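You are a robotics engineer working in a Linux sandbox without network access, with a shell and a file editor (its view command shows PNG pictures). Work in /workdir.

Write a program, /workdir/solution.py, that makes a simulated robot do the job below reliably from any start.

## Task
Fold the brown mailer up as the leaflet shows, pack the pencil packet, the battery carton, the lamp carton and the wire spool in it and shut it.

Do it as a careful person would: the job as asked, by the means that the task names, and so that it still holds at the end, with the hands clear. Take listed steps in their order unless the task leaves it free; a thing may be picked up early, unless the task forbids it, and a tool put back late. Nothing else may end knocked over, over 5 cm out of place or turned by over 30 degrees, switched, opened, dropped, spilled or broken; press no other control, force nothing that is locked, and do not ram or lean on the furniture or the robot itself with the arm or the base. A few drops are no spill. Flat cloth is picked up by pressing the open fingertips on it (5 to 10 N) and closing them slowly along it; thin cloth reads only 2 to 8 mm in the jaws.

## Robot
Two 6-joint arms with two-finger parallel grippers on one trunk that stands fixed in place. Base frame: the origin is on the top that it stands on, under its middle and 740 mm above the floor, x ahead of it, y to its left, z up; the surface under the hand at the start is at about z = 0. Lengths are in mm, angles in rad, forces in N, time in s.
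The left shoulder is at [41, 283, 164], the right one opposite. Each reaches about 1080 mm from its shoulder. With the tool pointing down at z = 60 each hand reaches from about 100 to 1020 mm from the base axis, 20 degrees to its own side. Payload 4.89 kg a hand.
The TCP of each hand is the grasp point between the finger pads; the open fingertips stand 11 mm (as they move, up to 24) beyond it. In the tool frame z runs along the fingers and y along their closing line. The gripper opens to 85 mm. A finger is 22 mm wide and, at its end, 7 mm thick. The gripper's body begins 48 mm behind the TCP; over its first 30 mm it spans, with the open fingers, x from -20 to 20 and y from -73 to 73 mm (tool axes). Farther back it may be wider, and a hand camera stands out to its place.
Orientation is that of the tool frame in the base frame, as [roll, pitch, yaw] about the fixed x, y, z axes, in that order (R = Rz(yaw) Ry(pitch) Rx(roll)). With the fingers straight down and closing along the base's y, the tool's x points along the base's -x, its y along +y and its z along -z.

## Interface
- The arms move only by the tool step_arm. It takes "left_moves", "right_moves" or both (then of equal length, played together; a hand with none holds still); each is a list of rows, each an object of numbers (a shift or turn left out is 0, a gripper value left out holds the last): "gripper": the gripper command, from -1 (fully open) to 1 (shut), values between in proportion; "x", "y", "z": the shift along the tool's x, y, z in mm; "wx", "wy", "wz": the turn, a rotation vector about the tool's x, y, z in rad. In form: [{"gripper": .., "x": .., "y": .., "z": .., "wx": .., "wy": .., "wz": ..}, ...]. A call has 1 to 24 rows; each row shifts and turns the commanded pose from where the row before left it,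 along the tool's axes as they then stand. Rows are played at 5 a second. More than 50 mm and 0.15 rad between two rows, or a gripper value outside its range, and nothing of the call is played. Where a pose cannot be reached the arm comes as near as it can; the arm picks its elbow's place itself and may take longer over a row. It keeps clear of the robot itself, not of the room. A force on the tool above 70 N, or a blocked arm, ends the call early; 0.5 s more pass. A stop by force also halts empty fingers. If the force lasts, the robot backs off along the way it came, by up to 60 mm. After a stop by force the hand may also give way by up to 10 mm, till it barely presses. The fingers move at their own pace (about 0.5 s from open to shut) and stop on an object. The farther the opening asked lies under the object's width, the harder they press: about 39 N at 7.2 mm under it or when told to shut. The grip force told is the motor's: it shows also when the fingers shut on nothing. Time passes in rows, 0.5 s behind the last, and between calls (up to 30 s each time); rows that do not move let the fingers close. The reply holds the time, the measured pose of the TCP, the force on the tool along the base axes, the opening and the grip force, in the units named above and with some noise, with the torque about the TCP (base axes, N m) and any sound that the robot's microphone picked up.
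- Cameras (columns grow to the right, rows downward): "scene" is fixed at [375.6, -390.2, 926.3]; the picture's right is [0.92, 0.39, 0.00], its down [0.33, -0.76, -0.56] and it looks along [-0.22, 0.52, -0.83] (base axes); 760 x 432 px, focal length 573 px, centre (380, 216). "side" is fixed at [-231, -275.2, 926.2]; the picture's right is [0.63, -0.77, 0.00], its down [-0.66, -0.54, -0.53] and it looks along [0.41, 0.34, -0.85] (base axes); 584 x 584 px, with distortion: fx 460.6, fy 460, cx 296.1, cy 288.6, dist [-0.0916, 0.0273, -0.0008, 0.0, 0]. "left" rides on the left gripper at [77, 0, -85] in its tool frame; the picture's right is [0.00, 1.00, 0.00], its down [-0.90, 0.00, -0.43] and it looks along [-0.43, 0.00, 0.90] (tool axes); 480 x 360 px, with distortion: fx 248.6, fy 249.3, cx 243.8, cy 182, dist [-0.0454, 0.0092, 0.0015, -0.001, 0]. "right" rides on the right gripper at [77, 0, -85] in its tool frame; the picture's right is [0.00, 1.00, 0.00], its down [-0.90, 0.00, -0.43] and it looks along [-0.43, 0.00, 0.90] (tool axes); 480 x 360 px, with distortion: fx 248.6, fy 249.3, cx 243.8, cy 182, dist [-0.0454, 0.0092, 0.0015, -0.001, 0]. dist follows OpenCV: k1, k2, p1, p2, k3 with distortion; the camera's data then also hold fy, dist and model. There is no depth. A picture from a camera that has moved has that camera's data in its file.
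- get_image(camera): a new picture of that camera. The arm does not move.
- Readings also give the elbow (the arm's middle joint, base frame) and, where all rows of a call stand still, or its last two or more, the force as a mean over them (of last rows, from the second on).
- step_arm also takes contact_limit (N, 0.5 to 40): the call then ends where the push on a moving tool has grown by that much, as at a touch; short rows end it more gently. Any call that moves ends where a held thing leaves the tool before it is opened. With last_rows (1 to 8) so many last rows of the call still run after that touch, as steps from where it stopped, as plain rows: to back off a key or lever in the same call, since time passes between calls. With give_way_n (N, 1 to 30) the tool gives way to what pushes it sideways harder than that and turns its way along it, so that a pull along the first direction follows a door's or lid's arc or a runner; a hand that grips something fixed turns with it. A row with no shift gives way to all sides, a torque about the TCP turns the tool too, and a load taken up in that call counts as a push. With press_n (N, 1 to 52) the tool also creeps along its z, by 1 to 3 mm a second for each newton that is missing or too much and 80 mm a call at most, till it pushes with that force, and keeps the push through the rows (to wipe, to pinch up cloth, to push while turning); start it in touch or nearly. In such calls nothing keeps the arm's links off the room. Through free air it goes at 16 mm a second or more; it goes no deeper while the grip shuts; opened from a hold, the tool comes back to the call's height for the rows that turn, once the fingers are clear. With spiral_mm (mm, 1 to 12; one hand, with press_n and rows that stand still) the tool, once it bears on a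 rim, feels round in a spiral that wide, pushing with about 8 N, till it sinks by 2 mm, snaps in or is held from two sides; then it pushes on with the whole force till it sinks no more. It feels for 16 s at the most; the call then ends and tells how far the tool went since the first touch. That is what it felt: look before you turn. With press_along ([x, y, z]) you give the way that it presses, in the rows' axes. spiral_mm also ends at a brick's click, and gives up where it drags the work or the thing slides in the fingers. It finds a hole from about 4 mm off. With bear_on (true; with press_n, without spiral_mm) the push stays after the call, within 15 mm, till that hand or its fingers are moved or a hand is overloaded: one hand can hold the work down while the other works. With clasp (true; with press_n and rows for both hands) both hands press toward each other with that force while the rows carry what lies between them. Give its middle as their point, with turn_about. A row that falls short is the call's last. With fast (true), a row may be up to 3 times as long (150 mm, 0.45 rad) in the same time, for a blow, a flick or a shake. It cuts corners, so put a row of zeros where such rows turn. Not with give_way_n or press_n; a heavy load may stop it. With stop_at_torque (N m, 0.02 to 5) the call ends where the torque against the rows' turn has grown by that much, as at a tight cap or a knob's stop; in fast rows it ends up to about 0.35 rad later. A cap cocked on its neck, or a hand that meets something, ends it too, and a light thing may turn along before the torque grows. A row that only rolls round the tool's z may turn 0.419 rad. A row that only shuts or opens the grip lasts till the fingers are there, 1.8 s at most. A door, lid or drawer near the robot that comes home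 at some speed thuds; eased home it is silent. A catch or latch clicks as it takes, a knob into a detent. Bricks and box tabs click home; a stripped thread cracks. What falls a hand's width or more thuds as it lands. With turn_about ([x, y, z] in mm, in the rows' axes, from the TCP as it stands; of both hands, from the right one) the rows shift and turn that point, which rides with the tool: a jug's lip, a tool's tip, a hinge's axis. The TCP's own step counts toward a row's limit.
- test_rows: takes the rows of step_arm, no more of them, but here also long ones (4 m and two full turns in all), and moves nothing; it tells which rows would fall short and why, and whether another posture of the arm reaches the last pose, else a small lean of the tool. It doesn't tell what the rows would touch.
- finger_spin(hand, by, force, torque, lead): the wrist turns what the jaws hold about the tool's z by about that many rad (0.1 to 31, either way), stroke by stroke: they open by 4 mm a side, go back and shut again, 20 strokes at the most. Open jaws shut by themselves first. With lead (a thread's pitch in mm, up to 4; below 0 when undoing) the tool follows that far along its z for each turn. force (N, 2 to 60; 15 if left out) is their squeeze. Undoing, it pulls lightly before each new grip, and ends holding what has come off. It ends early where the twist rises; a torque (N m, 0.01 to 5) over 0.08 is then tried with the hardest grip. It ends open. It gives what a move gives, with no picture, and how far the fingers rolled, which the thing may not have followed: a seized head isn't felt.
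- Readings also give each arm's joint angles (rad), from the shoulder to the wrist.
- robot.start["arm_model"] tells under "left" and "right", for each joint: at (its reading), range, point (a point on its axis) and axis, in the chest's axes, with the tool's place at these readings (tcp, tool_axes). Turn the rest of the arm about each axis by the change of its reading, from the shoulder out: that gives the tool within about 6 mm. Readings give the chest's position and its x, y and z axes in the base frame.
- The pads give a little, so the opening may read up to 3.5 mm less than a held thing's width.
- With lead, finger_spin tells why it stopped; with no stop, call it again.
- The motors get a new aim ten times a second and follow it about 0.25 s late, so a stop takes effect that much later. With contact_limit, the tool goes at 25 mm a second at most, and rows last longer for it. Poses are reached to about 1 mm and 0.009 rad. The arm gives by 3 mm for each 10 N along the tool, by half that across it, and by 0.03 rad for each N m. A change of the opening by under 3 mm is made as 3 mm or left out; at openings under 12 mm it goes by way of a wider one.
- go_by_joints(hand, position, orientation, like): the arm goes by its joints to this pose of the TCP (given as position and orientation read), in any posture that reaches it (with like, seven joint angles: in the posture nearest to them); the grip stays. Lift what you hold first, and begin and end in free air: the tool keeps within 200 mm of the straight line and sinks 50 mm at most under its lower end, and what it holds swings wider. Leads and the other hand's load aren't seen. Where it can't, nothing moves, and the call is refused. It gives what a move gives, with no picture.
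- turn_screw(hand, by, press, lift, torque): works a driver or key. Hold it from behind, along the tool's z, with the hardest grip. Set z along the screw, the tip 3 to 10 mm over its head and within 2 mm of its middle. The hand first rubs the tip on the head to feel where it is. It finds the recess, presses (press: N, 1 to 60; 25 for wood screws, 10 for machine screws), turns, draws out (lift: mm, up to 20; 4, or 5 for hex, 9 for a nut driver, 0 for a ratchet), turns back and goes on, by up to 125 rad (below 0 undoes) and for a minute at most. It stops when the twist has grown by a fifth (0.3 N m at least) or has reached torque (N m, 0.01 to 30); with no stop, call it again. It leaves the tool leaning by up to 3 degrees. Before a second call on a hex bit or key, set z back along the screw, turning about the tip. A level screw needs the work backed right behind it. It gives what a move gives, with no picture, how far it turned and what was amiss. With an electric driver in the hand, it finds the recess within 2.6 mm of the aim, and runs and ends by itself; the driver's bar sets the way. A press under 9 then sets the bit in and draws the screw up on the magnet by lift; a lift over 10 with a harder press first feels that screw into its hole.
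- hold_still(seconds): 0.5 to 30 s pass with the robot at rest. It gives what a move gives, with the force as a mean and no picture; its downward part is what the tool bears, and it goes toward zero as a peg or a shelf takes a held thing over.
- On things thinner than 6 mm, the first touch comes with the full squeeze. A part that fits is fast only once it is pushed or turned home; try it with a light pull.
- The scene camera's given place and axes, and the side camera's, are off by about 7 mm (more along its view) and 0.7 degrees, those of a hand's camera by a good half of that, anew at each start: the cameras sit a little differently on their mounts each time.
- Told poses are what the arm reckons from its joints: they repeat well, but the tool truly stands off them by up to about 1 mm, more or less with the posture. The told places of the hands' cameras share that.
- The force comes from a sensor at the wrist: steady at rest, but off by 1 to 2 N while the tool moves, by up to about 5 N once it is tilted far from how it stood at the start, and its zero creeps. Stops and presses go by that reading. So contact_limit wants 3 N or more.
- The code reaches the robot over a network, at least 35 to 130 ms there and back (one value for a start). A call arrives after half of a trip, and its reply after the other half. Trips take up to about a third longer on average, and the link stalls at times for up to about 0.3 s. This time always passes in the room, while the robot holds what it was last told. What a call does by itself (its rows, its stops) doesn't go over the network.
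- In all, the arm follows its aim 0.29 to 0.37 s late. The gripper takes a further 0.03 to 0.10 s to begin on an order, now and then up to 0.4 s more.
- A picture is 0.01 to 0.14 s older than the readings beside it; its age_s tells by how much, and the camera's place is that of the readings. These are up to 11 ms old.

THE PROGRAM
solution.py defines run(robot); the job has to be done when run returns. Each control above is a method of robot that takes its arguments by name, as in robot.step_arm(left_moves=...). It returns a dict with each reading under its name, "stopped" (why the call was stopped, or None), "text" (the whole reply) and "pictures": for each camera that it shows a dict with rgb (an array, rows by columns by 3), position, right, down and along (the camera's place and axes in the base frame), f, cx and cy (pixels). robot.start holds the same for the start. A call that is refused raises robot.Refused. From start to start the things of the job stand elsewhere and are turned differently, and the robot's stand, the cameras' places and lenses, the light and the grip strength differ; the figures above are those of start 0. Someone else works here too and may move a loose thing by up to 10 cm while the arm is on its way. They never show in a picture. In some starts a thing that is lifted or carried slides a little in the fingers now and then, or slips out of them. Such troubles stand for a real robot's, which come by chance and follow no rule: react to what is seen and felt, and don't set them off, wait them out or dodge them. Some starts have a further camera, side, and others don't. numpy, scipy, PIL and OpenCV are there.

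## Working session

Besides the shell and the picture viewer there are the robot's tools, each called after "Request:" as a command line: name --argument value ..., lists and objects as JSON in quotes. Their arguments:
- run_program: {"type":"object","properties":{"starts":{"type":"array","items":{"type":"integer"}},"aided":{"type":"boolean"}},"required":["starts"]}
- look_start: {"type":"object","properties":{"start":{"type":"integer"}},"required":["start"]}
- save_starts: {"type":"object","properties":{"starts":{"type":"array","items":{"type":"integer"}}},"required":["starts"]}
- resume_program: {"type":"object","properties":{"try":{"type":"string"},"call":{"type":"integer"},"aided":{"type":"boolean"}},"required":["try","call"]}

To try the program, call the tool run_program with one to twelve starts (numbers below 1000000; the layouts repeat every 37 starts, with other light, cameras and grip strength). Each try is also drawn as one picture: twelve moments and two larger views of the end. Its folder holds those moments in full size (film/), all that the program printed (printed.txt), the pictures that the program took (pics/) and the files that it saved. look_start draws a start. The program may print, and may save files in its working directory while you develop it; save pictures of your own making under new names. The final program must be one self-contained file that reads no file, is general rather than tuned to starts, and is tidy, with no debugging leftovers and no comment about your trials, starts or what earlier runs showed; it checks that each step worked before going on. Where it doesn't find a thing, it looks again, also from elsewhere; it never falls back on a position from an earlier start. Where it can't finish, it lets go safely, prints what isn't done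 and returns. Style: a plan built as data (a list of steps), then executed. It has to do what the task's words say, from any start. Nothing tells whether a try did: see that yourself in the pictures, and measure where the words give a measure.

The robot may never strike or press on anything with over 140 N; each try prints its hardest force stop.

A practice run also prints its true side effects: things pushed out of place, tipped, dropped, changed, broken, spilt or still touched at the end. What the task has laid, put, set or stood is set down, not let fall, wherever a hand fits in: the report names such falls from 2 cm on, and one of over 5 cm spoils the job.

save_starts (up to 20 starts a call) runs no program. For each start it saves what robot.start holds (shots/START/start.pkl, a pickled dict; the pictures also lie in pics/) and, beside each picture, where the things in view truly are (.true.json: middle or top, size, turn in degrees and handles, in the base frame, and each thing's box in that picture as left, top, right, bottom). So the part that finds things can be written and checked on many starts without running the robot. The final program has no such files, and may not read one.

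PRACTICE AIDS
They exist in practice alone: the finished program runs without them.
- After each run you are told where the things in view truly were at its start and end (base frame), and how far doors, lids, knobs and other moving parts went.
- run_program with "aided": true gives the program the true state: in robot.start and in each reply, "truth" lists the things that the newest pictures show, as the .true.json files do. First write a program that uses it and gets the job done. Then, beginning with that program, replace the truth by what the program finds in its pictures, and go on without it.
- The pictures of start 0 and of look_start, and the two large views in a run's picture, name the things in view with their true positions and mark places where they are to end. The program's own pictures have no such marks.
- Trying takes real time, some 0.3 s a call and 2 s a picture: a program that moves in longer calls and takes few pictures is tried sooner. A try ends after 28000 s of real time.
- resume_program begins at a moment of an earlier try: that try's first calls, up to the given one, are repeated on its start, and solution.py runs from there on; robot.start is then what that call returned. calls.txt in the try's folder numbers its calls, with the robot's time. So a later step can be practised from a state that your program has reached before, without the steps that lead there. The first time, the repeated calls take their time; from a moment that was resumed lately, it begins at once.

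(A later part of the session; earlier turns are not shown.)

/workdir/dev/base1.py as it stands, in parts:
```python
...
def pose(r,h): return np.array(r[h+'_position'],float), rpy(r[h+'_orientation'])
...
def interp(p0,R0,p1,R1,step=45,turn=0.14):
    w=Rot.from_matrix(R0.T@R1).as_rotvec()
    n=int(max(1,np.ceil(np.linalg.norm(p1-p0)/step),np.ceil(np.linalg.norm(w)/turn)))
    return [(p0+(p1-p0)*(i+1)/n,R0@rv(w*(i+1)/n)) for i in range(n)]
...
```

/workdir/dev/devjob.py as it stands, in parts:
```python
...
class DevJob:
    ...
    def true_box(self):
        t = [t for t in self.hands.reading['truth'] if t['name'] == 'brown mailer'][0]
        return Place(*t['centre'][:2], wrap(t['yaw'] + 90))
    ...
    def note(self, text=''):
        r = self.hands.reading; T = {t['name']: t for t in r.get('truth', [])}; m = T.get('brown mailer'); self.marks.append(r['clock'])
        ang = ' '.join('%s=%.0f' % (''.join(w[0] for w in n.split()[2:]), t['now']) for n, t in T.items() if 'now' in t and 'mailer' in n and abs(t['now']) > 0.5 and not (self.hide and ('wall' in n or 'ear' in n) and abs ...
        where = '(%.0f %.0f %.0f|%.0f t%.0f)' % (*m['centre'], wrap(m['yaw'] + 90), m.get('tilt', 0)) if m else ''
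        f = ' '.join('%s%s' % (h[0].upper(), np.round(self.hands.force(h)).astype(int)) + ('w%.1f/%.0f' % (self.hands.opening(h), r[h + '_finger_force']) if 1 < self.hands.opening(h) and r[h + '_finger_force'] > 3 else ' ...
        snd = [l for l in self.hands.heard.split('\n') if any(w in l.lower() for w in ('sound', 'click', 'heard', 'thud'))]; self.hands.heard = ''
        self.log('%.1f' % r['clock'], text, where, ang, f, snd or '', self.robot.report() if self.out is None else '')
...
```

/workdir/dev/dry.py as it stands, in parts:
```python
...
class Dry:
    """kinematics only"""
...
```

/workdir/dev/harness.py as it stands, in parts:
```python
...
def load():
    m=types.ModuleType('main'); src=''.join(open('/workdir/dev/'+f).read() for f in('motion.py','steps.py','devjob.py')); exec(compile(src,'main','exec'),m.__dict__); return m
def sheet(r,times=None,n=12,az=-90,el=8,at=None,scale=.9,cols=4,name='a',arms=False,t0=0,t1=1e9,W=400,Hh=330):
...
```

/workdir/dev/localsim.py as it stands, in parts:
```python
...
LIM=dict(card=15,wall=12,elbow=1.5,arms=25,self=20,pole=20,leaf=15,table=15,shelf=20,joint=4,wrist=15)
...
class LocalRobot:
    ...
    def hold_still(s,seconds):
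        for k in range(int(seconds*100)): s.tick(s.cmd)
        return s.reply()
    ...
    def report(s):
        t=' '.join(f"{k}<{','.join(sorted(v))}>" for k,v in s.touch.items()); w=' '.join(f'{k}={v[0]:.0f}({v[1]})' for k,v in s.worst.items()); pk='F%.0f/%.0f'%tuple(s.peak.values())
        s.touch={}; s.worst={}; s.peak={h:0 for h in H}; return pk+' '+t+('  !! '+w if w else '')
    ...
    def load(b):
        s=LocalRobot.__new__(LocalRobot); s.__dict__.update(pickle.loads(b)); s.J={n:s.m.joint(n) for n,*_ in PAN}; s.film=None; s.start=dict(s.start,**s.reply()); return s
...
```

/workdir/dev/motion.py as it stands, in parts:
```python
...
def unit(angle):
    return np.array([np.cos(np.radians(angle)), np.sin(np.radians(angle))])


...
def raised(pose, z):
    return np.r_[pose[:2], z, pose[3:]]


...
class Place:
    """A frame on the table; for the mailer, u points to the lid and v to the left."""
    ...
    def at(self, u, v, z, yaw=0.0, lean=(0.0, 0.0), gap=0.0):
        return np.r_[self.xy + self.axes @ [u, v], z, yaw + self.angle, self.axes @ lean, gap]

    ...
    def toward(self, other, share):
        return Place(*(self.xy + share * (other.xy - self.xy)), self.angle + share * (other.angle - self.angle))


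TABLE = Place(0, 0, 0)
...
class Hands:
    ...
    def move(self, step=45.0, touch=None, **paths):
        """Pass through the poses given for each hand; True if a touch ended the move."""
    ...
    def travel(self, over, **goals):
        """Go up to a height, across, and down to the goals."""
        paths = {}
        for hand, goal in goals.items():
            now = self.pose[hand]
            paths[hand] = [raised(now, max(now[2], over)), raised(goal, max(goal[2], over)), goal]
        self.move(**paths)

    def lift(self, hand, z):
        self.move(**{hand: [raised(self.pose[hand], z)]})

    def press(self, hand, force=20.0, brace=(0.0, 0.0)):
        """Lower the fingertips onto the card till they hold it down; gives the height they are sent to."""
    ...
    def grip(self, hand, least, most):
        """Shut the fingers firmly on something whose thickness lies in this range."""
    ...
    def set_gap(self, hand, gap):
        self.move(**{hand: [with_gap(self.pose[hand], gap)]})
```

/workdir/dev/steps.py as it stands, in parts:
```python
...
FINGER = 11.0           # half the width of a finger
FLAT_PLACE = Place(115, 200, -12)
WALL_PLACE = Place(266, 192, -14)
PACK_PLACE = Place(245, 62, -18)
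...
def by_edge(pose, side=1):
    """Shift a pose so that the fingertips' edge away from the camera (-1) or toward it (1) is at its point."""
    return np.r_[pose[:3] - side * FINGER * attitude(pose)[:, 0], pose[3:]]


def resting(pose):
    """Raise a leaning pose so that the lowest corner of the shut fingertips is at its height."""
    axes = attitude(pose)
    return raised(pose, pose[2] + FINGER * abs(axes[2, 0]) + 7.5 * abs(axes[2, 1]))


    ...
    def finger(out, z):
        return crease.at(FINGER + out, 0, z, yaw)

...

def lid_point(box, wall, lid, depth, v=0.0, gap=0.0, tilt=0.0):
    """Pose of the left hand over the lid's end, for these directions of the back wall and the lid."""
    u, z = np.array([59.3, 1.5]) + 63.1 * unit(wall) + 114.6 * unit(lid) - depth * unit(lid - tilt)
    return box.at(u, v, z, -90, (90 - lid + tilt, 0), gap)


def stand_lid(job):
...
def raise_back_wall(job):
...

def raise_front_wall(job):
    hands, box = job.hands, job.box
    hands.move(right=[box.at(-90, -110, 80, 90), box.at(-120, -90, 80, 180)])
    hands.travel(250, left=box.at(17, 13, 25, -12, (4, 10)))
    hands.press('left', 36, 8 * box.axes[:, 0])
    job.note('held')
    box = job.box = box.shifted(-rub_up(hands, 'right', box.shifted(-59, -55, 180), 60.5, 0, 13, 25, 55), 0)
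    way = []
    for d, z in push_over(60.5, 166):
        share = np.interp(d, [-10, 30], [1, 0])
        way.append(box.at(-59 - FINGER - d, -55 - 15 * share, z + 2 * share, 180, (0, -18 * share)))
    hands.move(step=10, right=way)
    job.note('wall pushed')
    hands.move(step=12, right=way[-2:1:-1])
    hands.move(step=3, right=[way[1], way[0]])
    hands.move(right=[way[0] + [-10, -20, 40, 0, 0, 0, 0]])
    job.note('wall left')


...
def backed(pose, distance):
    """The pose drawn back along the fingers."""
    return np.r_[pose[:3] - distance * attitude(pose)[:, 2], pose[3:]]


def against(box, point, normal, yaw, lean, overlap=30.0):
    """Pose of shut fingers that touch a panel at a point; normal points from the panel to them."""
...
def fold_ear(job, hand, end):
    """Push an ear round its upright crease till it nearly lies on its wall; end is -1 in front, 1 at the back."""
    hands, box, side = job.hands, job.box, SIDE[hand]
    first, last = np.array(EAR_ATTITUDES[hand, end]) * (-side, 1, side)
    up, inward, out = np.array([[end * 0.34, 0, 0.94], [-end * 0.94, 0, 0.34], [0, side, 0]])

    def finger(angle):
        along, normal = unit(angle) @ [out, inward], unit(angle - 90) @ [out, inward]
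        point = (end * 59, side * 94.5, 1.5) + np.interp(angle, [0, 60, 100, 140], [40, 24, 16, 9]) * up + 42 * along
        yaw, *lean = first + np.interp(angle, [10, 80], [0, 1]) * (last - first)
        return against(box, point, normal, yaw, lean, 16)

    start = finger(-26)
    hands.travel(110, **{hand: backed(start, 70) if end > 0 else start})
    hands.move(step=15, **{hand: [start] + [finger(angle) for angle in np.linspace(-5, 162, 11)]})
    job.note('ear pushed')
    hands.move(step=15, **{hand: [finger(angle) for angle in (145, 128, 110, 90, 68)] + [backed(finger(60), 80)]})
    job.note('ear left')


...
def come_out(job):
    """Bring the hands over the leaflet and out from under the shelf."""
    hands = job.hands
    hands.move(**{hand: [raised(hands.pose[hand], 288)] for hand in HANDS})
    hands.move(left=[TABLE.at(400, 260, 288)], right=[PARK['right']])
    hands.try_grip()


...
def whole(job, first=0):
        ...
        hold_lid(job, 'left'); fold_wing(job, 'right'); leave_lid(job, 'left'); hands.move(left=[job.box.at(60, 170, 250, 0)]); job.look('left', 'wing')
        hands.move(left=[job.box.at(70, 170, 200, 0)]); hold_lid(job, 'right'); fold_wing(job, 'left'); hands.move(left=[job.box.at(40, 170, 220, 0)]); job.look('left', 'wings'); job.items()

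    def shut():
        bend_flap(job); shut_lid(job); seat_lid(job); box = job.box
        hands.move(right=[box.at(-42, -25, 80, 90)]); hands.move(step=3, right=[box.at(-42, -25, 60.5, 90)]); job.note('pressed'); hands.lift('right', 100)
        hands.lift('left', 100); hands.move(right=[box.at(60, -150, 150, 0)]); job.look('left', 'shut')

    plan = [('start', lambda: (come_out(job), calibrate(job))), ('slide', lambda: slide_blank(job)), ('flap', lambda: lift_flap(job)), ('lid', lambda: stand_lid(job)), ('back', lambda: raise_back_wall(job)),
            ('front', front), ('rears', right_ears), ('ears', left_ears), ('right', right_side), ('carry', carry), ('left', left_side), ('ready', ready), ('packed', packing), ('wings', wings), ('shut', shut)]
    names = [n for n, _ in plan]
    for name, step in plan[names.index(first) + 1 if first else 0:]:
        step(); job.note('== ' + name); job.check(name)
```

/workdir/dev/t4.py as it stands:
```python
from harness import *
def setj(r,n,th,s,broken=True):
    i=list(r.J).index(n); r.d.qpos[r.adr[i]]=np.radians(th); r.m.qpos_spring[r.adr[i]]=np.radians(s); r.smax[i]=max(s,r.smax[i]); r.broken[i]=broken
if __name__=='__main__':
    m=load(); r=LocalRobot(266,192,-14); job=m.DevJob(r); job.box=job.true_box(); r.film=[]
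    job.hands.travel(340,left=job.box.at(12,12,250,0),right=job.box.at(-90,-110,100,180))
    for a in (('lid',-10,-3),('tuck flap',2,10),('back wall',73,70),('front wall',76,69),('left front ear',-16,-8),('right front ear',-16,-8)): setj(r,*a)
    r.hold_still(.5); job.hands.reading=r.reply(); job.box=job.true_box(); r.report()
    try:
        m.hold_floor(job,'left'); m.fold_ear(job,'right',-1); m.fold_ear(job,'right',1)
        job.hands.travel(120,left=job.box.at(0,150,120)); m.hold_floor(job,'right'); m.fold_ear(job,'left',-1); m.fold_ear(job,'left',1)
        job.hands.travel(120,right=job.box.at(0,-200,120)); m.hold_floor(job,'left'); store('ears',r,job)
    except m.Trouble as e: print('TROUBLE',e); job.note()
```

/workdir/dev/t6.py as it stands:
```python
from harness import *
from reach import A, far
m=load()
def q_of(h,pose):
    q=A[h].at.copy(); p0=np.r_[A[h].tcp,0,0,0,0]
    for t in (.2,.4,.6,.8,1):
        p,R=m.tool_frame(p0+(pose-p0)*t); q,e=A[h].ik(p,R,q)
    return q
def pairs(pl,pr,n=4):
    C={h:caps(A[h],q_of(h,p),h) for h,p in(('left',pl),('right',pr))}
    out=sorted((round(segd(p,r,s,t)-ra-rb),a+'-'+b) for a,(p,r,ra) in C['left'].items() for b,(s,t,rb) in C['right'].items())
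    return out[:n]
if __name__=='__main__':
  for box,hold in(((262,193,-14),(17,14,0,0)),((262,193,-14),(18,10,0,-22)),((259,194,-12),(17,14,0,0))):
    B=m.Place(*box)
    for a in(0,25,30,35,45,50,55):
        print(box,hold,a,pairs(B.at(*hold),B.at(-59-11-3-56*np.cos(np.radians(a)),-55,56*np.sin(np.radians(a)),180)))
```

```bash
cd /workdir; for d in runs/063*; do echo "=== $d"; grep -v CHECK $d/log.txt | grep "rubbed\|bite\|JUMP\|TROUBLE" | cut -c1-130; tail -5 $d/log.txt | cut -c1-250; done
```

```text
=== runs/063_start0
60.4 bite 2.3 shift 2.2 (118 220 2|-35 t0) tf=1 L[ 9 -5  0] R[-1 -1 19]  
62.2 rubbed (118 220 2|-35 t0) tf=24 L[ 8 -5 -1] R[-2  0 19]  
70.3 bite 3.5 shift 2.2 (118 220 2|-35 t0) tf=8 L[ 9 -6  0] R[-2  0 19]  
73.1 rubbed (118 220 2|-35 t0) tf=54 L[ 6 -4  3] R[-2  0 19]  
JUMP 69 brown mailer [259.0, 196.0, 2.0] -104.0 [177.0, 215.0, 6.0] -104.0 {'right': array([209.,  88.,  55.])}
JUMP 70 brown mailer [177.0, 215.0, 6.0] -104.0 [144.0, 225.0, 12.0] -104.0 {'left': array([272., 237., 120.])}
JUMP 71 brown mailer [144.0, 225.0, 12.0] -104.0 [222.0, 204.0, 15.0] -104.0 {'left': array([376., 211., 158.])}
JUMP 72 brown mailer [222.0, 204.0, 15.0] -104.0 [223.0, 205.0, 2.0] -104.0 {'left': array([409., 203., 240.])}
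TROUBLE the right hand fell short of its pose ['right hand out of reach, approached as far as the arm can: row 2 (row 2: the arm w
CHECK back call 72
134.9 look back off [-40.   2.] 0 (223 205 2|-14 t0) l=37 bw=32 L[0 0 0] R[0 1 0]  
150.8 held (223 205 2|-14 t0) bw=32 l=37 L[ 6 -3 35] R[0 0 0]  
TROUBLE the right hand fell short of its pose ['right hand out of reach, approached as far as the arm can: row 2 (row 2: the arm would meet the other arm; short by 21.0 mm and 0.0 rad)', "right joints allow a turn about the tool's z of: [0.0, 0.0]"]
152.0 trouble (223 205 2|-14 t0) bw=32 l=37 L[ 6 -3 35] R[ 0 -1  0]  
=== runs/063_start19
65.4 bite 3.2 shift 2.9 (71 189 2|18 t0)  L[9 3 0] R[ 1 -2 21]  
67.2 rubbed (70 189 2|18 t0) tf=23 L[10  4 -1] R[-1 -2 21]  
74.1 bite 3.8 shift 2.9 (70 189 2|18 t0) tf=5 L[9 2 0] R[-1 -2 21]  
76.9 rubbed (70 188 2|18 t0) tf=53 L[8 2 5] R[-2 -2 21]  
165.6 bite 4.4 shift 0.9 (259 194 2|-14 t0) bw=74 lbe=-8 l=-13 rbe=-8 L[ 8 -4 35] R[-14   4   1]  
167.4 rubbed (259 193 2|-13 t0) bw=74 fw=22 lbe=-8 l=-13 rbe=-8 L[ 9 -4 34] R[-13   2   1]  
176.3 bite 5.0 shift 0.9 (259 193 2|-13 t0) bw=74 fw=4 lbe=-8 l=-13 rbe=-8 L[ 8 -4 35] R[-15   1   2]  
179.1 rubbed (259 193 2|-13 t0) bw=74 fw=55 lbe=-8 l=-13 rbe=-8 L[ 9 -4 34] R[-8  2  5]  
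TROUBLE the left hand fell short of its pose ["left hand out of reach, approached as far as the arm can: row 6 (row 6: the arm wou
232.5 == rears (256 195 2|-13 t0) bw=67 fw=70 lbe=-8 lfe=-14 l=-13 L[ 1 -1 28] R[1 0 0]  
CHECK rears call 124
242.8 look rears off [-1. -0.] 0 (255 195 2|-13 t0) rwt=1 rfe=81 bw=67 fw=70 lbe=-8 L[0 0 0] R[-1  1 28]  
TROUBLE the left hand fell short of its pose ["left hand out of reach, approached as far as the arm can: row 6 (row 6: the arm would meet the robot's body; short by 34.0 mm and 0.0 rad)", "left joints allow a turn about the tool's z of: [0.349, 0.0]"
244.9 trouble (255 195 2|-13 t0) rwt=1 lfe=-14 rfe=81 fw=70 L[0 0 1] R[-1  1 28]  
=== runs/063_start4
62.4 bite 3.3 shift 2.4 (115 207 2|-33 t0) tf=1 L[ 8 -5  0] R[-3  0 20]  
64.2 rubbed (114 208 2|-33 t0) tf=23 L[ 9 -6 -1] R[-4  1 20]  
70.9 bite 4.2 shift 2.4 (114 208 2|-33 t0) tf=6 L[ 8 -5  0] R[-5  1 20]  
73.7 rubbed (114 208 2|-33 t0) tf=53 L[ 8 -5  5] R[-5  1 20]  
JUMP 65 brown mailer [243.0, 199.0, 2.0] -104.0 [176.0, 215.0, 8.0] -104.0 {'right': array([209.,  88.,  55.])}
JUMP 66 brown mailer [176.0, 215.0, 8.0] -104.0 [144.0, 224.0, 12.0] -104.0 {'left': array([272., 237., 120.])}
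JUMP 67 brown mailer [144.0, 224.0, 12.0] -104.0 [221.0, 205.0, 16.0] -104.0 {'left': array([376., 211., 158.])}
JUMP 68 brown mailer [221.0, 205.0, 16.0] -104.0 [221.0, 206.0, 2.0] -104.0 {'left': array([409., 203., 240.])}
TROUBLE the right hand fell short of its pose ['right hand out of reach, approached as far as the arm can: row 1 (row 1: the arm w
122.1 == back (221 206 2|-14 t0) bw=29 l=40 fw=1 L[ 2  1 -1] R[-1  1  1]  
CHECK back call 68
126.9 look back off [-42.   3.] 0 (221 206 2|-14 t0) l=40 bw=29 L[ 0 -1  0] R[0 0 0]  
TROUBLE the right hand fell short of its pose ['right hand out of reach, approached as far as the arm can: row 1 (row 1: the arm would meet the other arm; short by 2.0 mm and 0.07 rad)', "right joints allow a turn about the tool's z of: [0.175, 0.0]"
133.5 trouble (221 206 2|-14 t0) fw=1 bw=29 L[ 0 -1  0] R[0 0 0]  
```

```bash
cd /workdir && for s in 0 4 19; do echo "== $s"; grep -A14 "flap gripped" runs/063_start$s/log.txt | grep -v "JUMP\|CHECK" | cut -c1-150; done
```

```text
== 0
84.6 flap gripped 2.8 (119 220 2|-35 t0) tf=89 L[-5  4  3]w2.8/33 R[ 0 -2 19]  
89.5 placed (115 201 2|-12 t0) tf=89 l=1 L[0 0 0]w2.8/34 R[1 0 0]  
96.3 lid up (114 201 2|-12 t0) tf=2 l=88 L[4 2 0]w3.2/34 R[-2  1 13]  
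99.7 slid down (114 201 2|-12 t0) tf=19 l=86 L[ 1 -1  2] R[-1  0 12]  
108.2 lid gripped 3.2 (113 201 2|-11 t0) tf=2 l=89 L[ 2 -2  1]w3.2/34 R[-2  0 12]  
109.1 == lid (113 201 2|-11 t0) tf=2 l=88 L[2 0 3]w3.2/34 R[-1  1 -2]  
114.9 at wall place (260 196 2|-14 t0) tf=4 l=85 bw=1 L[-1  0  2]w3.6/34 R[ 0 -2 18]  
119.8 over (259 196 2|-14 t0) tf=-31 bw=70 l=41 L[ 4 -2  7]w8.0/39 R[-1 -1 18]  
124.1 pressed (144 225 12|-14 t10) l=76 bw=24 L[2 0 3]w2.8/34 R[1 0 0]  
128.5 back (222 204 15|-14 t7) l=30 bw=31 L[0 0 0]w2.8/34 R[1 0 0]  
== 4
84.9 flap gripped 3.2 (116 208 2|-33 t0) tf=89 L[-5  3  2]w3.2/17 R[-3  0 19]  
90.0 placed (115 200 2|-12 t0) tf=89 L[ 0 -1  1]w2.8/17 R[0 0 0]  
95.7 lid up (113 200 2|-11 t0) tf=2 l=88 L[4 2 1]w3.2/17 R[-3 -2 12]  
98.4 slid down (113 200 2|-11 t0) tf=20 l=85 L[ 2 -1  2] R[-2 -2 12]  
99.8 lid gripped 3.2 (113 200 2|-11 t0) tf=3 l=88 L[ 2 -1  3]w3.2/17 R[-3 -2 12]  
100.7 == lid (112 199 2|-11 t0) tf=3 l=88 L[ 2 -1  3]w3.2/18 R[-2  1  0]  
106.8 at wall place (243 199 2|-14 t0) tf=17 l=75 bw=3 L[0 0 1]w5.2/19 R[-2 -1 19]  
111.7 over (243 199 2|-14 t0) tf=-26 bw=62 l=44 fw=1 L[4 0 2]w7.2/22 R[-1  2 20]  
116.0 pressed (144 224 12|-14 t10) l=76 bw=24 L[ 2 -1  3]w3.2/17 R[-1  1  0]  
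120.4 back (221 205 16|-14 t7) l=33 bw=28 L[ 1  0 -1]w2.8/17 R[-1  1  1]  
== 19
88.3 flap gripped 3.2 (71 190 2|18 t0) tf=89 L[-4 -4  3]w3.2/39 R[ 0 -2 21]  
94.7 placed (114 199 2|-12 t0) tf=89 L[0 0 1]w2.9/39 R[1 0 1]  
100.4 lid up (113 199 2|-11 t0) tf=2 l=89 L[3 1 1]w3.2/38 R[-1 -2 13]  
103.9 slid down (113 199 2|-11 t0) tf=19 l=85 L[2 0 2] R[-2 -2 13]  
112.1 lid gripped 3.2 (112 198 2|-11 t0) tf=2 l=89 L[2 0 1]w3.2/39 R[-2 -2 13]  
113.1 == lid (112 199 2|-11 t0) tf=2 bw=1 l=88 L[ 2 -1  3]w3.2/39 R[-2  0 -1]  
119.0 at wall place (260 193 2|-14 t0) tf=3 l=87 bw=1 L[-1  2  2]w3.2/39 R[ 3 -2 20]  
124.0 over (260 193 2|-14 t0) tf=-3 bw=122 l=-39 L[ 3 -1  5]w3.2/39 R[ 0 -1 20]  
128.4 pressed (255 195 2|-14 t0) tf=1 l=-57 rbe=-17 bw=146 L[-1  1 46]w2.9/39 R[ 1 -1  1]  
132.8 back (259 194 2|-14 t0) tf=1 l=-14 rbe=-8 L[0 1 0]w2.9/39 R[1 0 1]  
134.6 let go (259 194 2|-14 t0) tf=11 rbe=-8 l=-13 bw=74 L[-1  1  0] R[ 1 -1  1]  
134.6 == back (259 194 2|-14 t0) tf=11 rbe=-8 l=-13 bw=74 L[-1  1  0] R[ 1 -1  1]  
139.4 look back off [-2.  0.] 0 (259 194 2|-14 t0) rbe=-8 tf=11 l=-13 bw=74 L[0 0 0] R[0 0 0]  
```

```bash
cd /workdir/dev
grep -n "kf\|LocalRobot(" t*.py | cut -c1-200; cat t12.py; grep -n "look rears" -A3 ../runs/063_start19/log.txt | tail -4 | cut -c1-400; sed -n 128,134p ../runs/063_start19/calls.txt
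```

```text
t0.py:2:m=load(); r=LocalRobot(75,200,-12); job=m.DevJob(r); job.box=box=job.true_box(); r.film=[]
t1.py:2:m=load(); r=LocalRobot(75,200,-12); job=m.DevJob(r); job.box=job.true_box(); r.film=[]
t12.py:2:m=load(); r=LocalRobot(247,63,-18); job=m.DevJob(r); job.box=job.true_box(); r.film=[]; m.DevJob.hide=True
t4.py:5:    m=load(); r=LocalRobot(266,192,-14); job=m.DevJob(r); job.box=job.true_box(); r.film=[]
t8.py:2:m=load(); r=LocalRobot(247,63,-18); job=m.DevJob(r); job.box=job.true_box(); r.film=[]
from t4 import *
m=load(); r=LocalRobot(247,63,-18); job=m.DevJob(r); job.box=job.true_box(); r.film=[]; m.DevJob.hide=True
job.hands.travel(290,left=job.box.at(0,130,250,0),right=job.box.at(0,-130,250,0))
A=[('lid',-12,-3),('tuck flap',14,22),('back wall',88,68),('front wall',88,68)]
for s in('left','right'):
    A+=[(s+' front ear',89.5,80),(s+' back ear',89.5,80),(s+' outer wall',90,50),(s+' wall top',90,50),(s+' inner wall',90,55)]
    for k in '012': r.d.eq_active[r.m.equality(s+k).id]=1
for a in A: setj(r,*a)
a=r.m.jnt_qposadr[r.m.body('wire spool').jntadr[0]]; r.d.qpos[a:a+2]=(.017,-.131)
r.hold_still(.5); job.hands.reading=r.reply(); job.box=job.true_box(); r.report(); hands=job.hands
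hands.move(right=[m.TABLE.at(400,-330,280)]); job.note('parked')
m.pack(job,'pencil packet',6,31,4); m.pack(job,'battery carton',22,-33,9); m.spread(job); m.pack(job,'lamp carton',23,6,9); m.pack(job,'wire spool',-28,-25,-15); job.note(); job.items()
45-CHECK rears call 124
46:242.8 look rears off [-1. -0.] 0 (255 195 2|-13 t0) rwt=1 rfe=81 bw=67 fw=70 lbe=-8 L[0 0 0] R[-1  1 28]  
47-TROUBLE the left hand fell short of its pose ["left hand out of reach, approached as far as the arm can: row 6 (row 6: the arm would meet the robot's body; short by 34.0 mm and 0.0 rad)", "left joints allow a turn about the tool's z of: [0.349, 0.0]"]
48-244.9 trouble (255 195 2|-13 t0) rwt=1 lfe=-14 rfe=81 fw=70 L[0 0 1] R[-1  1 28]  
128 239.2 s step_arm
129 240.2 s step_arm
130 241.2 s step_arm
131 242.8 s step_arm
132 242.9 s get_image
133 244.9 s step_arm
```

```bash
cd /workdir/dev && cp steps.py /workdir/tmp/steps_old1.py && python3 - <<'E'
s=open('steps.py').read()
a=s.index('def lid_point'); b=s.index('def raise_front_wall')
s=s[:a]+'''def on_back(box, angle, reach, yaw, lean, gap=0.0, off=0.0):
    """Pose at a point so far from the back crease on the back wall or the lid, which stand at this angle."""
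    u, z = (59.3, 1.5) + reach * unit(angle) + off * unit(angle - 90)
    return box.at(u, 35, z, yaw, (lean, 0), gap)


def stand_back(job):
    """Take the blank by its tuck flap, draw it into place, and swing the lid and the back wall up as one."""
    hands, box = job.hands, job.box
    hands.travel(75, left=box.at(245, 35, 7, -90, gap=70))
    hands.move(step=4, left=[box.at(237, 35, 7, -90, gap=gap) for gap in (30, 18)])
    hands.grip('left', 1.5, 6)
    job.note('flap gripped')
    holder = resting(FLAT_PLACE.at(-8, -30, 25, 0, (-16, -8)))
    hands.lift('right', 25)
    hands.move(step=15, left=[box.toward(FLAT_PLACE, share).at(237, 35, 8, -90) for share in np.linspace(0.2, 1, 5)],
               right=np.linspace(hands.pose['right'], holder, 6)[1:])
    box = job.box = FLAT_PLACE
    job.note('placed')
    hands.press('right', 30)

    def holding(angle, gap=0.0, drawn=5):
        lean = np.interp(angle, [0, 90], [0, 25])
        return backed(on_back(box, angle, 177.7, -90, lean, gap), drawn)

    hands.move(step=15, left=[holding(angle) for angle in np.linspace(0, 92, 15)[1:]])
    job.note('stood')
    hands.move(step=15, left=[holding(angle) for angle in np.linspace(85, 48, 6)])
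    job.note('back')
    hands.set_gap('left', 60)
    hands.move(left=[holding(48, 60, 70)])
    job.note('let go')


def push_back_wall(job):
    """Push the lid upright from behind, slide down it, and press the back wall over; the right hand stays the lid."""
    hands, box = job.hands, job.box

    def behind(angle, reach, lean):
        return by_edge(on_back(box, angle, reach, -180, lean, off=1.5), -1)

    hands.move(left=[raised(behind(36, 225, 0), hands.pose['left'][2])])
    hands.move(step=20, left=[behind(36, 225, 0), behind(48, 200, 4), behind(60, 165, 14), behind(72, 130, 22), behind(84, 90, 28), behind(90, 50, 28)])
    job.note('slid down')
    way = [behind(angle, 50, 28) for angle in np.linspace(90, 166, 9)]
    hands.move(step=10, left=way)
    job.note('wall pushed')
    hands.move(step=12, left=way[-2::-1])
    hands.move(step=12, left=[behind(80, 80, 28), behind(66, 125, 26), behind(54, 170, 16), behind(46, 235, 0), behind(55, 270, 0)])
    job.note('wall left')


def shove_box(job):
    """Push the box out to where both hands reach its walls, with the open fingers at the foot of the back wall."""
    hands, box = job.hands, job.box

    def pushing(place, u):
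        return place.at(u, -15, 7, 0, (-8, 0), 70)

    hands.lift('right', 15)
    hands.move(left=[TABLE.at(360, 330, 260, -90)], right=[pushing(box, 20)])
    hands.move(step=15, right=[pushing(box.toward(WALL_PLACE, share), 47) for share in np.linspace(0, 1, 5)])
    box = job.box = WALL_PLACE
    hands.move(right=[pushing(box, 20)])
    job.note('shoved')


'''+s[b:]
s=s.replace("FLAT_PLACE = Place(115, 200, -12)","FLAT_PLACE = Place(125, 200, -12)").replace("WALL_PLACE = Place(266, 192, -14)","WALL_PLACE = Place(263, 194, -14)")
s=s.replace("('lid', lambda: stand_lid(job)), ('back', lambda: raise_back_wall(job)),","('lid', lambda: stand_back(job)), ('back', lambda: push_back_wall(job)), ('shove', lambda: shove_box(job)),")
s=s.replace("""    start = finger(-26)
""","""    start = finger(-26)
    hands.lift(hand, 110)
""")
open('steps.py','w').write(s)
E
cat t4.py | head -5; cat > t19.py <<'E'
from t4 import *
m=load(); r=LocalRobot(100,200,-12,kf=2.6); job=m.DevJob(r); job.box=job.true_box(); r.film=[]; hands=job.hands
m.come_out(job); hands.move(left=[job.box.at(267,10,100)],right=[m.resting(job.box.at(156,-5,100,90,(-17,-20)))]); hands.press('right')
setj(r,'tuck flap',49,45); r.hold_still(.5); r.report(); r.film=[]
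try:
    m.stand_back(job); m.push_back_wall(job); m.shove_box(job)
except m.Trouble as e: print('TROUBLE',e); job.note()
sheet(r,n=16,at=[100,0,150],scale=.7,arms=True)
E
time python3 t19.py
```

```text
from harness import *
def setj(r,n,th,s,broken=True):
    i=list(r.J).index(n); r.d.qpos[r.adr[i]]=np.radians(th); r.m.qpos_spring[r.adr[i]]=np.radians(s); r.smax[i]=max(s,r.smax[i]); r.broken[i]=broken
if __name__=='__main__':
    m=load(); r=LocalRobot(266,192,-14); job=m.DevJob(r); job.box=job.true_box(); r.film=[]
20.3 flap gripped (99 200 2|-12 t0) tf=90 L[-4  0 -3]w2.4/39 R[ 3 -1 19]  F5/20 lid<rpad> tuck flap<lfol,llnk,lpad>
24.9 placed (125 200 2|-12 t0) l=3 tf=88 L[0 0 1] R[0 0 0]  F4/18 lid<lpad,rpad> tuck flap<lfol,llnk,lpad>  !! pole=-16(r:w2) arms=13(shoulder-cam)
35.4 stood (123 200 2|-12 t0) bw=89 l=4 tf=-28 L[ 2  0 -8] R[-1 -1 29]  F8/35 tuck flap<lfol,llnk,lpad> base<rpad> lid<lpad>  !! arms=17(shoulder-cam) pole=-19(r:w2)
38.5 back (124 200 2|-12 t0) bw=47 l=2 tf=27 L[-7  0 -7] R[ 5 -3 30]  F10/30 base<rpad> tuck flap<lfol,llnk,lpad>  !! arms=19(shoulder-w3) pole=-19(r:w2)
40.5 let go (124 200 1|-12 t0) bw=39 l=1 tf=12 L[0 0 0] R[ 3 -2 30]  F4/30 base<rpad> tuck flap<llnk,lpad>  !! arms=19(shoulder-w3) pole=-19(r:w2)
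48.3 slid down (124 200 1|-12 t0) l=137 tf=-100 L[-9  3 92] R[ 1 -1 29]  F93/30 base<rpad> tuck flap<llnk,lpad>  !! arms=19(shoulder-w3) pole=-19(r:w2) joint=0(l:5)
TROUBLE stopped: force above 70 N
49.0  (124 200 1|-12 t0) bw=2 l=134 tf=-100 L[ 2  0 12] R[0 0 1]  F80/25 base<rpad> tuck flap<llnk>
real	0m14.768s
user	0m14.610s
sys	0m0.168s
```

```bash
cd /workdir/dev && sed -i 's/^sheet.*/sheet(r,n=12,at=[130,0,150],scale=.8,t0=38,az=-102,el=3)/' t19.py && python3 t19.py >/dev/null
```

```text
(no output)
```

View /workdir/tmp/a.png

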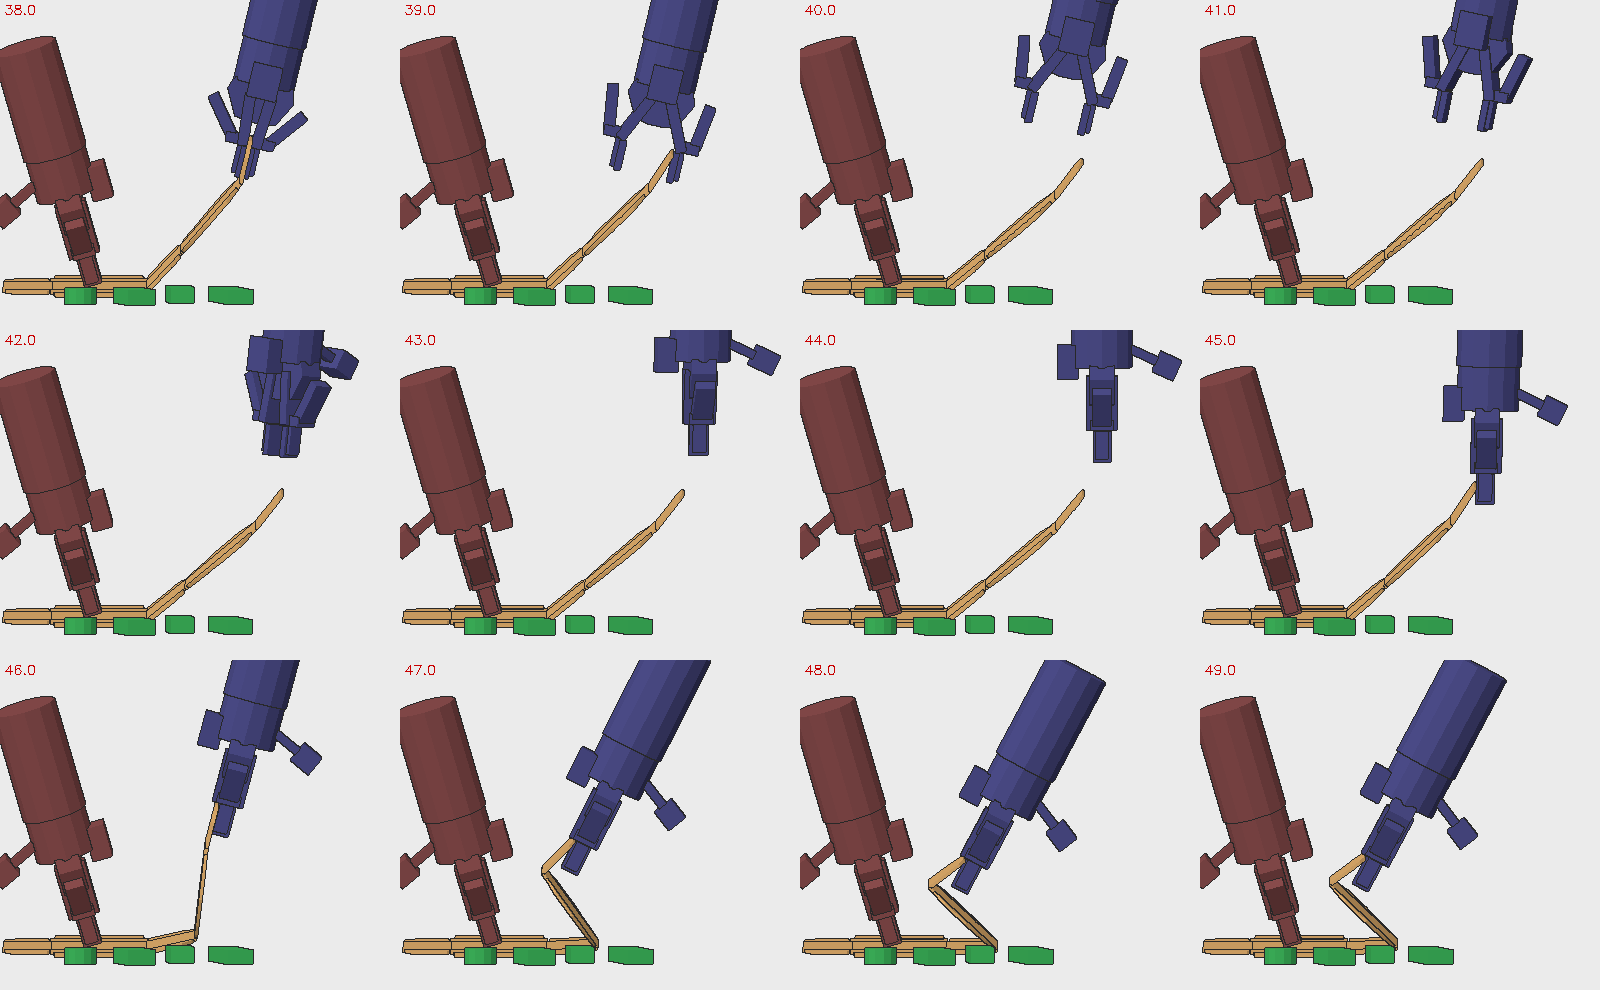

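```bash
cd /workdir/dev && cat > t20.py <<'E'
from dry import *
for fx in (125,135):
  B=m.Place(fx,197,-12)
  for hold in ((-30,-20,3,0,(-6,0)),(-30,-20,3,30,(-6,0)),(-30,-40,3,30,(-6,5)),(-30,0,3,45,(-6,0)),(-25,-20,3,20,(-8,0)),(-30,-30,3,60,(-8,0))):
    j=Dry(m,B,m.on_back(B,0,177,-90,0),B.at(*hold))
    j.move(left=[m.on_back(B,a,177,-90,a/90*25) for a in (30,60,92,48)]); j.note('stand')
    for yaw in (-150,):
        j.move(left=[m.on_back(B,a,r,yaw,l,off=12) for a,r,l in ((40,250,0),(36,225,0),(60,212,15),(88,212,34),(90,50,34),(120,50,34),(150,50,34))]); j.note('push%d'%yaw)
    print(fx,hold,j.out)
E
python3 t20.py
```

```text
125 (-30, -20, 3, 0, (-6, 0)) ['stand: arms=-2(shoulder-cam)', 'push-150: arms=-2(shoulder-cam)']
125 (-30, -20, 3, 30, (-6, 0)) ['stand: arms=3(shoulder-w3)', 'push-150: arms=3(shoulder-w3)']
125 (-30, -40, 3, 30, (-6, 5)) ['stand: arms=6(shoulder-w3)', 'push-150: arms=6(shoulder-w3)']
125 (-30, 0, 3, 45, (-6, 0)) ['stand: arms=-9(shoulder-w3)', 'push-150: arms=-9(shoulder-w3)']
125 (-25, -20, 3, 20, (-8, 0)) ['stand: arms=2(shoulder-w3)', 'push-150: arms=2(shoulder-w3)']
125 (-30, -30, 3, 60, (-8, 0)) ['stand: arms=6(shoulder-w3)', 'push-150: arms=5(shoulder-w3)']
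135 (-30, -20, 3, 0, (-6, 0)) ['stand: arms=-3(shoulder-cam)', 'push-150: arms=-3(shoulder-cam)']
135 (-30, -20, 3, 30, (-6, 0)) ['stand: arms=8(shoulder-w3)', 'push-150: arms=8(shoulder-w3)']
135 (-30, -40, 3, 30, (-6, 5)) ['stand: arms=11(shoulder-w3)', 'push-150: arms=11(shoulder-w3)']
135 (-30, 0, 3, 45, (-6, 0)) ['stand: arms=-3(shoulder-w3)', 'push-150: arms=-3(shoulder-w3)']
135 (-25, -20, 3, 20, (-8, 0)) ['stand: arms=7(shoulder-w3)', 'push-150: arms=7(shoulder-w3)']
135 (-30, -30, 3, 60, (-8, 0)) ['stand: arms=10(shoulder-w3)', 'push-150: arms=10(shoulder-w3)']
```

```bash
cd /workdir/dev && cat > t20.py <<'E'
from dry import *
import localsim; localsim.LIM.update(arms=60,pole=60)
for pl in ((135,195,-12),(138,188,-14)):
  B=m.Place(*pl)
  for hold in ((-28,-55,3,30,(-6,0)),(-28,-55,3,45,(-4,-4)),(-28,-70,3,30,(-4,0)),(-28,-70,3,15,(-6,0)),(-32,-60,3,30,(0,0)),(-20,-60,3,30,(-8,0))):
    j=Dry(m,B,m.on_back(B,0,177,-90,0),B.at(*hold))
    j.move(left=[m.on_back(B,a,177,-90,a/90*25) for a in (30,60,92,48)])
    for yaw in (-150,):
        j.move(left=[m.on_back(B,a,r,yaw,l,off=12) for a,r,l in ((40,250,0),(36,225,0),(60,212,15),(88,212,34),(90,50,34),(120,50,34),(150,50,34))]); j.note('push%d'%yaw)
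    print(pl,hold,j.out)
E
python3 t20.py
```

```text
(135, 195, -12) (-28, -55, 3, 30, (-6, 0)) ['push-150: arms=36(shoulder-w3) pole=13(r:w2)']
(135, 195, -12) (-28, -55, 3, 45, (-4, -4)) ['push-150: arms=42(shoulder-knuck) pole=8(r:w2)']
(135, 195, -12) (-28, -70, 3, 30, (-4, 0)) ['push-150: arms=49(shoulder-knuck) pole=11(r:w2)']
(135, 195, -12) (-28, -70, 3, 15, (-6, 0)) ['push-150: arms=47(shoulder-w3) pole=4(r:w2)']
(135, 195, -12) (-32, -60, 3, 30, (0, 0)) ['push-150: arms=43(rear-rear) pole=28(r:w2)']
(135, 195, -12) (-20, -60, 3, 30, (-8, 0)) ['push-150: arms=41(shoulder-w3) pole=9(r:w2)']
(138, 188, -14) (-28, -55, 3, 30, (-6, 0)) ['push-150: arms=45(shoulder-w3) pole=12(r:w2)']
(138, 188, -14) (-28, -55, 3, 45, (-4, -4)) ['push-150: arms=49(rear-rear) pole=7(r:w2)']
(138, 188, -14) (-28, -70, 3, 30, (-4, 0)) ['push-150: arms=54(rear-rear) pole=11(r:w2)']
(138, 188, -14) (-28, -70, 3, 15, (-6, 0)) ['push-150: arms=56(shoulder-w3) pole=4(r:w2)']
(138, 188, -14) (-32, -60, 3, 30, (0, 0)) ['push-150: arms=43(rear-rear) pole=27(r:w2)']
(138, 188, -14) (-20, -60, 3, 30, (-8, 0)) ['push-150: arms=48(rear-rear) pole=8(r:w2)']
```

```bash
cd /workdir/dev && python3 - <<'E'
s=open('steps.py').read()
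a=s.index('def stand_back'); b=s.index('def shove_box')
s=s[:a]+'''def stand_back(job):
    """Take the blank by its tuck flap, draw it into place, and swing the lid and the back wall up as one."""
    hands, box = job.hands, job.box

    def holding(place, angle, gap=0.0, drawn=6):
        return backed(on_back(place, angle, 177.7, -90, angle * 0.25, gap), drawn)

    def draw(goal, angle, holder):
        hands.lift('right', 25)
        hands.move(step=15, left=[holding(job.box.toward(goal, share), angle) for share in np.linspace(0.2, 1, 5)],
                   right=np.linspace(hands.pose['right'], resting(holder), 6)[1:])
        job.box = goal
        hands.press('right', 30)
        job.note('placed')

    hands.travel(75, left=box.at(245, 35, 7, -90, gap=70))
    hands.move(step=4, left=[holding(box, 0, gap) for gap in (30, 18)])
    hands.grip('left', 1.5, 6)
    job.note('flap gripped')
    draw(FLAT_PLACE, 0, FLAT_PLACE.at(-30, -60, 25, 30))
    hands.move(step=15, left=[holding(FLAT_PLACE, angle) for angle in np.linspace(0, 94, 15)[1:]])
    job.note('stood')
    hands.move(step=15, left=[holding(FLAT_PLACE, angle) for angle in np.linspace(85, 42, 7)])
    job.note('back')
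    draw(BACK_PLACE, 42, BACK_PLACE.at(-12, -30, 25, 0, (-18, 0)))
    hands.set_gap('left', 40)
    hands.move(left=[holding(BACK_PLACE, 42, 40, 70)])
    job.note('let go')


def push_back_wall(job):
    """Push the lid upright from behind, slide down it, and press the back wall over; the right hand stays the lid."""
    hands, box = job.hands, job.box

    def behind(angle, reach, lean):
        return against(box, (*(59.3, 1.5) + reach * unit(angle), 35)[::2] + (1.5 + reach * unit(angle)[1],), (unit(angle)[1], 0, -unit(angle)[0]), -150, (lean, 0), 0)

    rising = [behind(angle, 212, lean) for angle, lean in ((37, -10), (50, -5), (63, 8), (76, 22), (88, 32))]
    hands.move(left=[raised(rising[0], hands.pose['left'][2])])
    hands.move(step=20, left=rising)
    job.note('upright')
    hands.move(step=15, left=[behind(90, 50, 32)])
    job.note('slid down')
    way = [behind(angle, 50, 32) for angle in np.linspace(90, 166, 9)]
    hands.move(step=10, left=way)
    job.note('wall pushed')
    hands.move(step=12, left=way[-2::-1])
    hands.move(step=12, left=[behind(78, 75, 34), behind(66, 120, 30), behind(62, 170, 18), behind(60, 225, 0), behind(62, 270, 0)])
    job.note('wall left')


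'''+s[b:]
s=s.replace("""        return against(box, (*(59.3, 1.5) + reach * unit(angle), 35)[::2] + (1.5 + reach * unit(angle)[1],), (unit(angle)[1], 0, -unit(angle)[0]), -150, (lean, 0), 0)
""","""        along, normal = np.insert(unit(angle), 1, 0), np.insert(unit(angle - 90), 1, 0)
        return against(box, (59.3, 35, 1.5) + reach * along, normal, -150, (lean, 0), 0)
""")
s=s.replace("FLAT_PLACE = Place(125, 200, -12)","FLAT_PLACE = Place(135, 192, -13)\nBACK_PLACE = Place(185, 192, -14)")
open('steps.py','w').write(s)
E
sed -i 's/^sheet.*/sheet(r,n=12,at=[110,0,130],scale=.8,t0=46,az=-102,el=3)/' t19.py; python3 t19.py
```

```text
20.5 flap gripped (100 200 2|-12 t0) tf=90 L[ 0  0 -3]w2.5/39 R[ 0  0 19]  F5/19 lid<rpad> tuck flap<lfol,llnk,lpad>
28.6 placed (135 192 1|-13 t0) l=2 tf=88 low=1 L[-1 -1  1]w2.5/39 R[ 2  0 29]  F3/34 lid<lpad,rpad> tuck flap<lfol,llnk,lpad> base<rpad>
35.6 stood (136 190 2|-13 t0) bw=92 l=4 tf=-29 L[ 1 -2 -7]w2.5/39 R[-3  3 29]  F10/31 base<rpad> lid<lpad> tuck flap<lfol,llnk,lpad>
39.1 back (139 190 2|-13 t0) fw=1 bw=42 l=3 tf=35 L[-2 -1 -2]w2.0/39 R[ 3 -2 29]  F7/30 base<rpad> tuck flap<lfol,llnk,lpad>
48.0 placed (189 189 1|-14 t0) bw=42 l=3 tf=34 L[-1 -1 -1] R[ 2 -1 30]  F8/37 base<rpad> tuck flap<lfol,llnk,lpad> lid<lpad>  !! arms=14(shoulder-cam)
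50.0 let go (189 189 1|-14 t0) bw=42 l=1 tf=10 L[0 0 0] R[ 2 -1 30]  F2/30 base<rpad> lid<lpad> tuck flap<llnk,lpad>
56.6 upright (189 189 1|-14 t0) bw=34 tf=7 L[0 0 0] R[ 1  0 30]  F0/30 base<rpad> tuck flap<lpad>  !! leaf=14(l:cam)
59.5 slid down (189 189 1|-14 t0) bw=34 tf=7 L[0 0 0] R[ 1  0 30]  F0/30 base<rpad>
63.0 wall pushed (189 189 1|-14 t0) bw=34 tf=7 L[0 0 0] R[ 1  0 29]  F0/30 base<rpad>
70.2 wall left (189 189 1|-14 t0) bw=34 tf=6 L[0 0 0] R[ 0  0 29]  F0/29 base<rpad>
77.6 shoved (205 187 34|-14 t34) bw=34 tf=5 L[0 0 0] R[0 0 0]  F0/28 base<rpad> back wall<rpad>  !! arms=7(shoulder-cam)
```

```bash
cd /workdir/dev && python3 - <<'E'
s=open('steps.py').read()
s=s.replace("angle * 0.25, gap), drawn)","lean, gap), drawn)").replace("""    def holding(place, angle, gap=0.0, drawn=6):
""","""    def holding(place, angle, gap=0.0, drawn=6):
        lean = np.interp(angle, [0, 50, 102], [0, 24, 30])
""")
s=s.replace("np.linspace(0, 94, 15)","np.linspace(0, 102, 15)").replace("np.linspace(85, 42, 7)","np.linspace(93, 50, 6)")
s=s.replace("draw(BACK_PLACE, 42, BACK_PLACE.at(-12, -30, 25, 0, (-18, 0)))","draw(BACK_PLACE, 50, BACK_PLACE.at(-15, -45, 25, 20, (-17, 0)))")
s=s.replace("""    hands.set_gap('left', 40)
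    hands.move(left=[holding(BACK_PLACE, 42, 40, 70)])""","""    hands.set_gap('left', 24)
    hands.move(left=[holding(BACK_PLACE, 50, 24, 30), holding(BACK_PLACE, 56, 24, 70)])""")
s=s.replace("""    def behind(angle, reach, lean):""","""    def behind(angle, reach, lean, yaw=-150):""").replace("normal, -150, (lean, 0), 0)","normal, yaw, (lean, 0), 0)")
s=s.replace("""    rising = [behind(angle, 212, lean) for angle, lean in ((37, -10), (50, -5), (63, 8), (76, 22), (88, 32))]
""","""    rising = [behind(38, 222, -8, -110), behind(50, 214, -4, -120), behind(63, 212, 8, -135), behind(76, 212, 22), behind(88, 212, 32)]
""")
s=s.replace("BACK_PLACE = Place(185, 192, -14)","BACK_PLACE = Place(180, 192, -14)").replace("place.at(u, -15, 7, 0, (-8, 0), 70)","place.at(u, -20, 7, 0, (-8, 0), 70)")
open('steps.py','w').write(s)
E
python3 t19.py
```

```text
20.5 flap gripped (100 200 2|-12 t0) tf=90 L[ 0  0 -3]w2.5/39 R[ 0  0 19]  F5/19 lid<rpad> tuck flap<lfol,llnk,lpad>
28.6 placed (135 192 1|-13 t0) l=2 tf=88 low=1 L[-1 -1  1]w2.5/39 R[ 2  0 29]  F3/34 lid<lpad,rpad> tuck flap<lfol,llnk,lpad> base<rpad>
35.6 stood (133 192 2|-13 t0) bw=98 l=4 tf=-42 L[ 2 -2 -7]w2.5/39 R[-3  3 29]  F10/31 base<rpad> lid<lpad> tuck flap<lfol,llnk,lpad>
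38.7 back (133 194 2|-13 t0) bw=48 l=2 tf=16 rfe=1 L[-3  4 -5]w1.7/39 R[ 1 -6 30]  F9/30 base<rpad> tuck flap<lfol,llnk,lpad>
45.7 placed (189 190 1|-14 t0) bw=51 l=3 tf=12 rfe=1 L[ 0 -1  0]w2.5/39 R[ 3  0 31]  F7/36 base<rpad> tuck flap<lfol,llnk,lpad> lid<lpad>
47.9 let go (189 190 1|-14 t0) bw=44 l=1 tf=-3 L[0 0 0] R[ 2  0 31]  F1/31 base<rpad> tuck flap<llnk,lpad>
53.7 upright (189 190 1|-14 t0) bw=39 tf=-7 L[0 0 0] R[ 1  0 31]  F0/31 base<rpad> tuck flap<lpad>
56.6 slid down (189 190 1|-14 t0) bw=35 tf=-7 L[0 0 0] R[ 0  0 31]  F0/31 base<rpad> lid<lcam>
60.1 wall pushed (189 190 1|-14 t0) bw=35 tf=-7 L[0 0 0] R[ 0  0 31]  F0/31 base<rpad> lid<lcam>
67.3 wall left (189 190 1|-14 t0) bw=35 tf=-8 L[0 0 0] R[ 0  0 31]  F0/31 base<rpad> lid<lcam>
74.7 shoved (204 188 34|-14 t33) bw=35 tf=-8 L[0 0 0] R[0 0 0]  F0/30 base<rpad> back wall<rpad>  !! arms=9(shoulder-cam)
```

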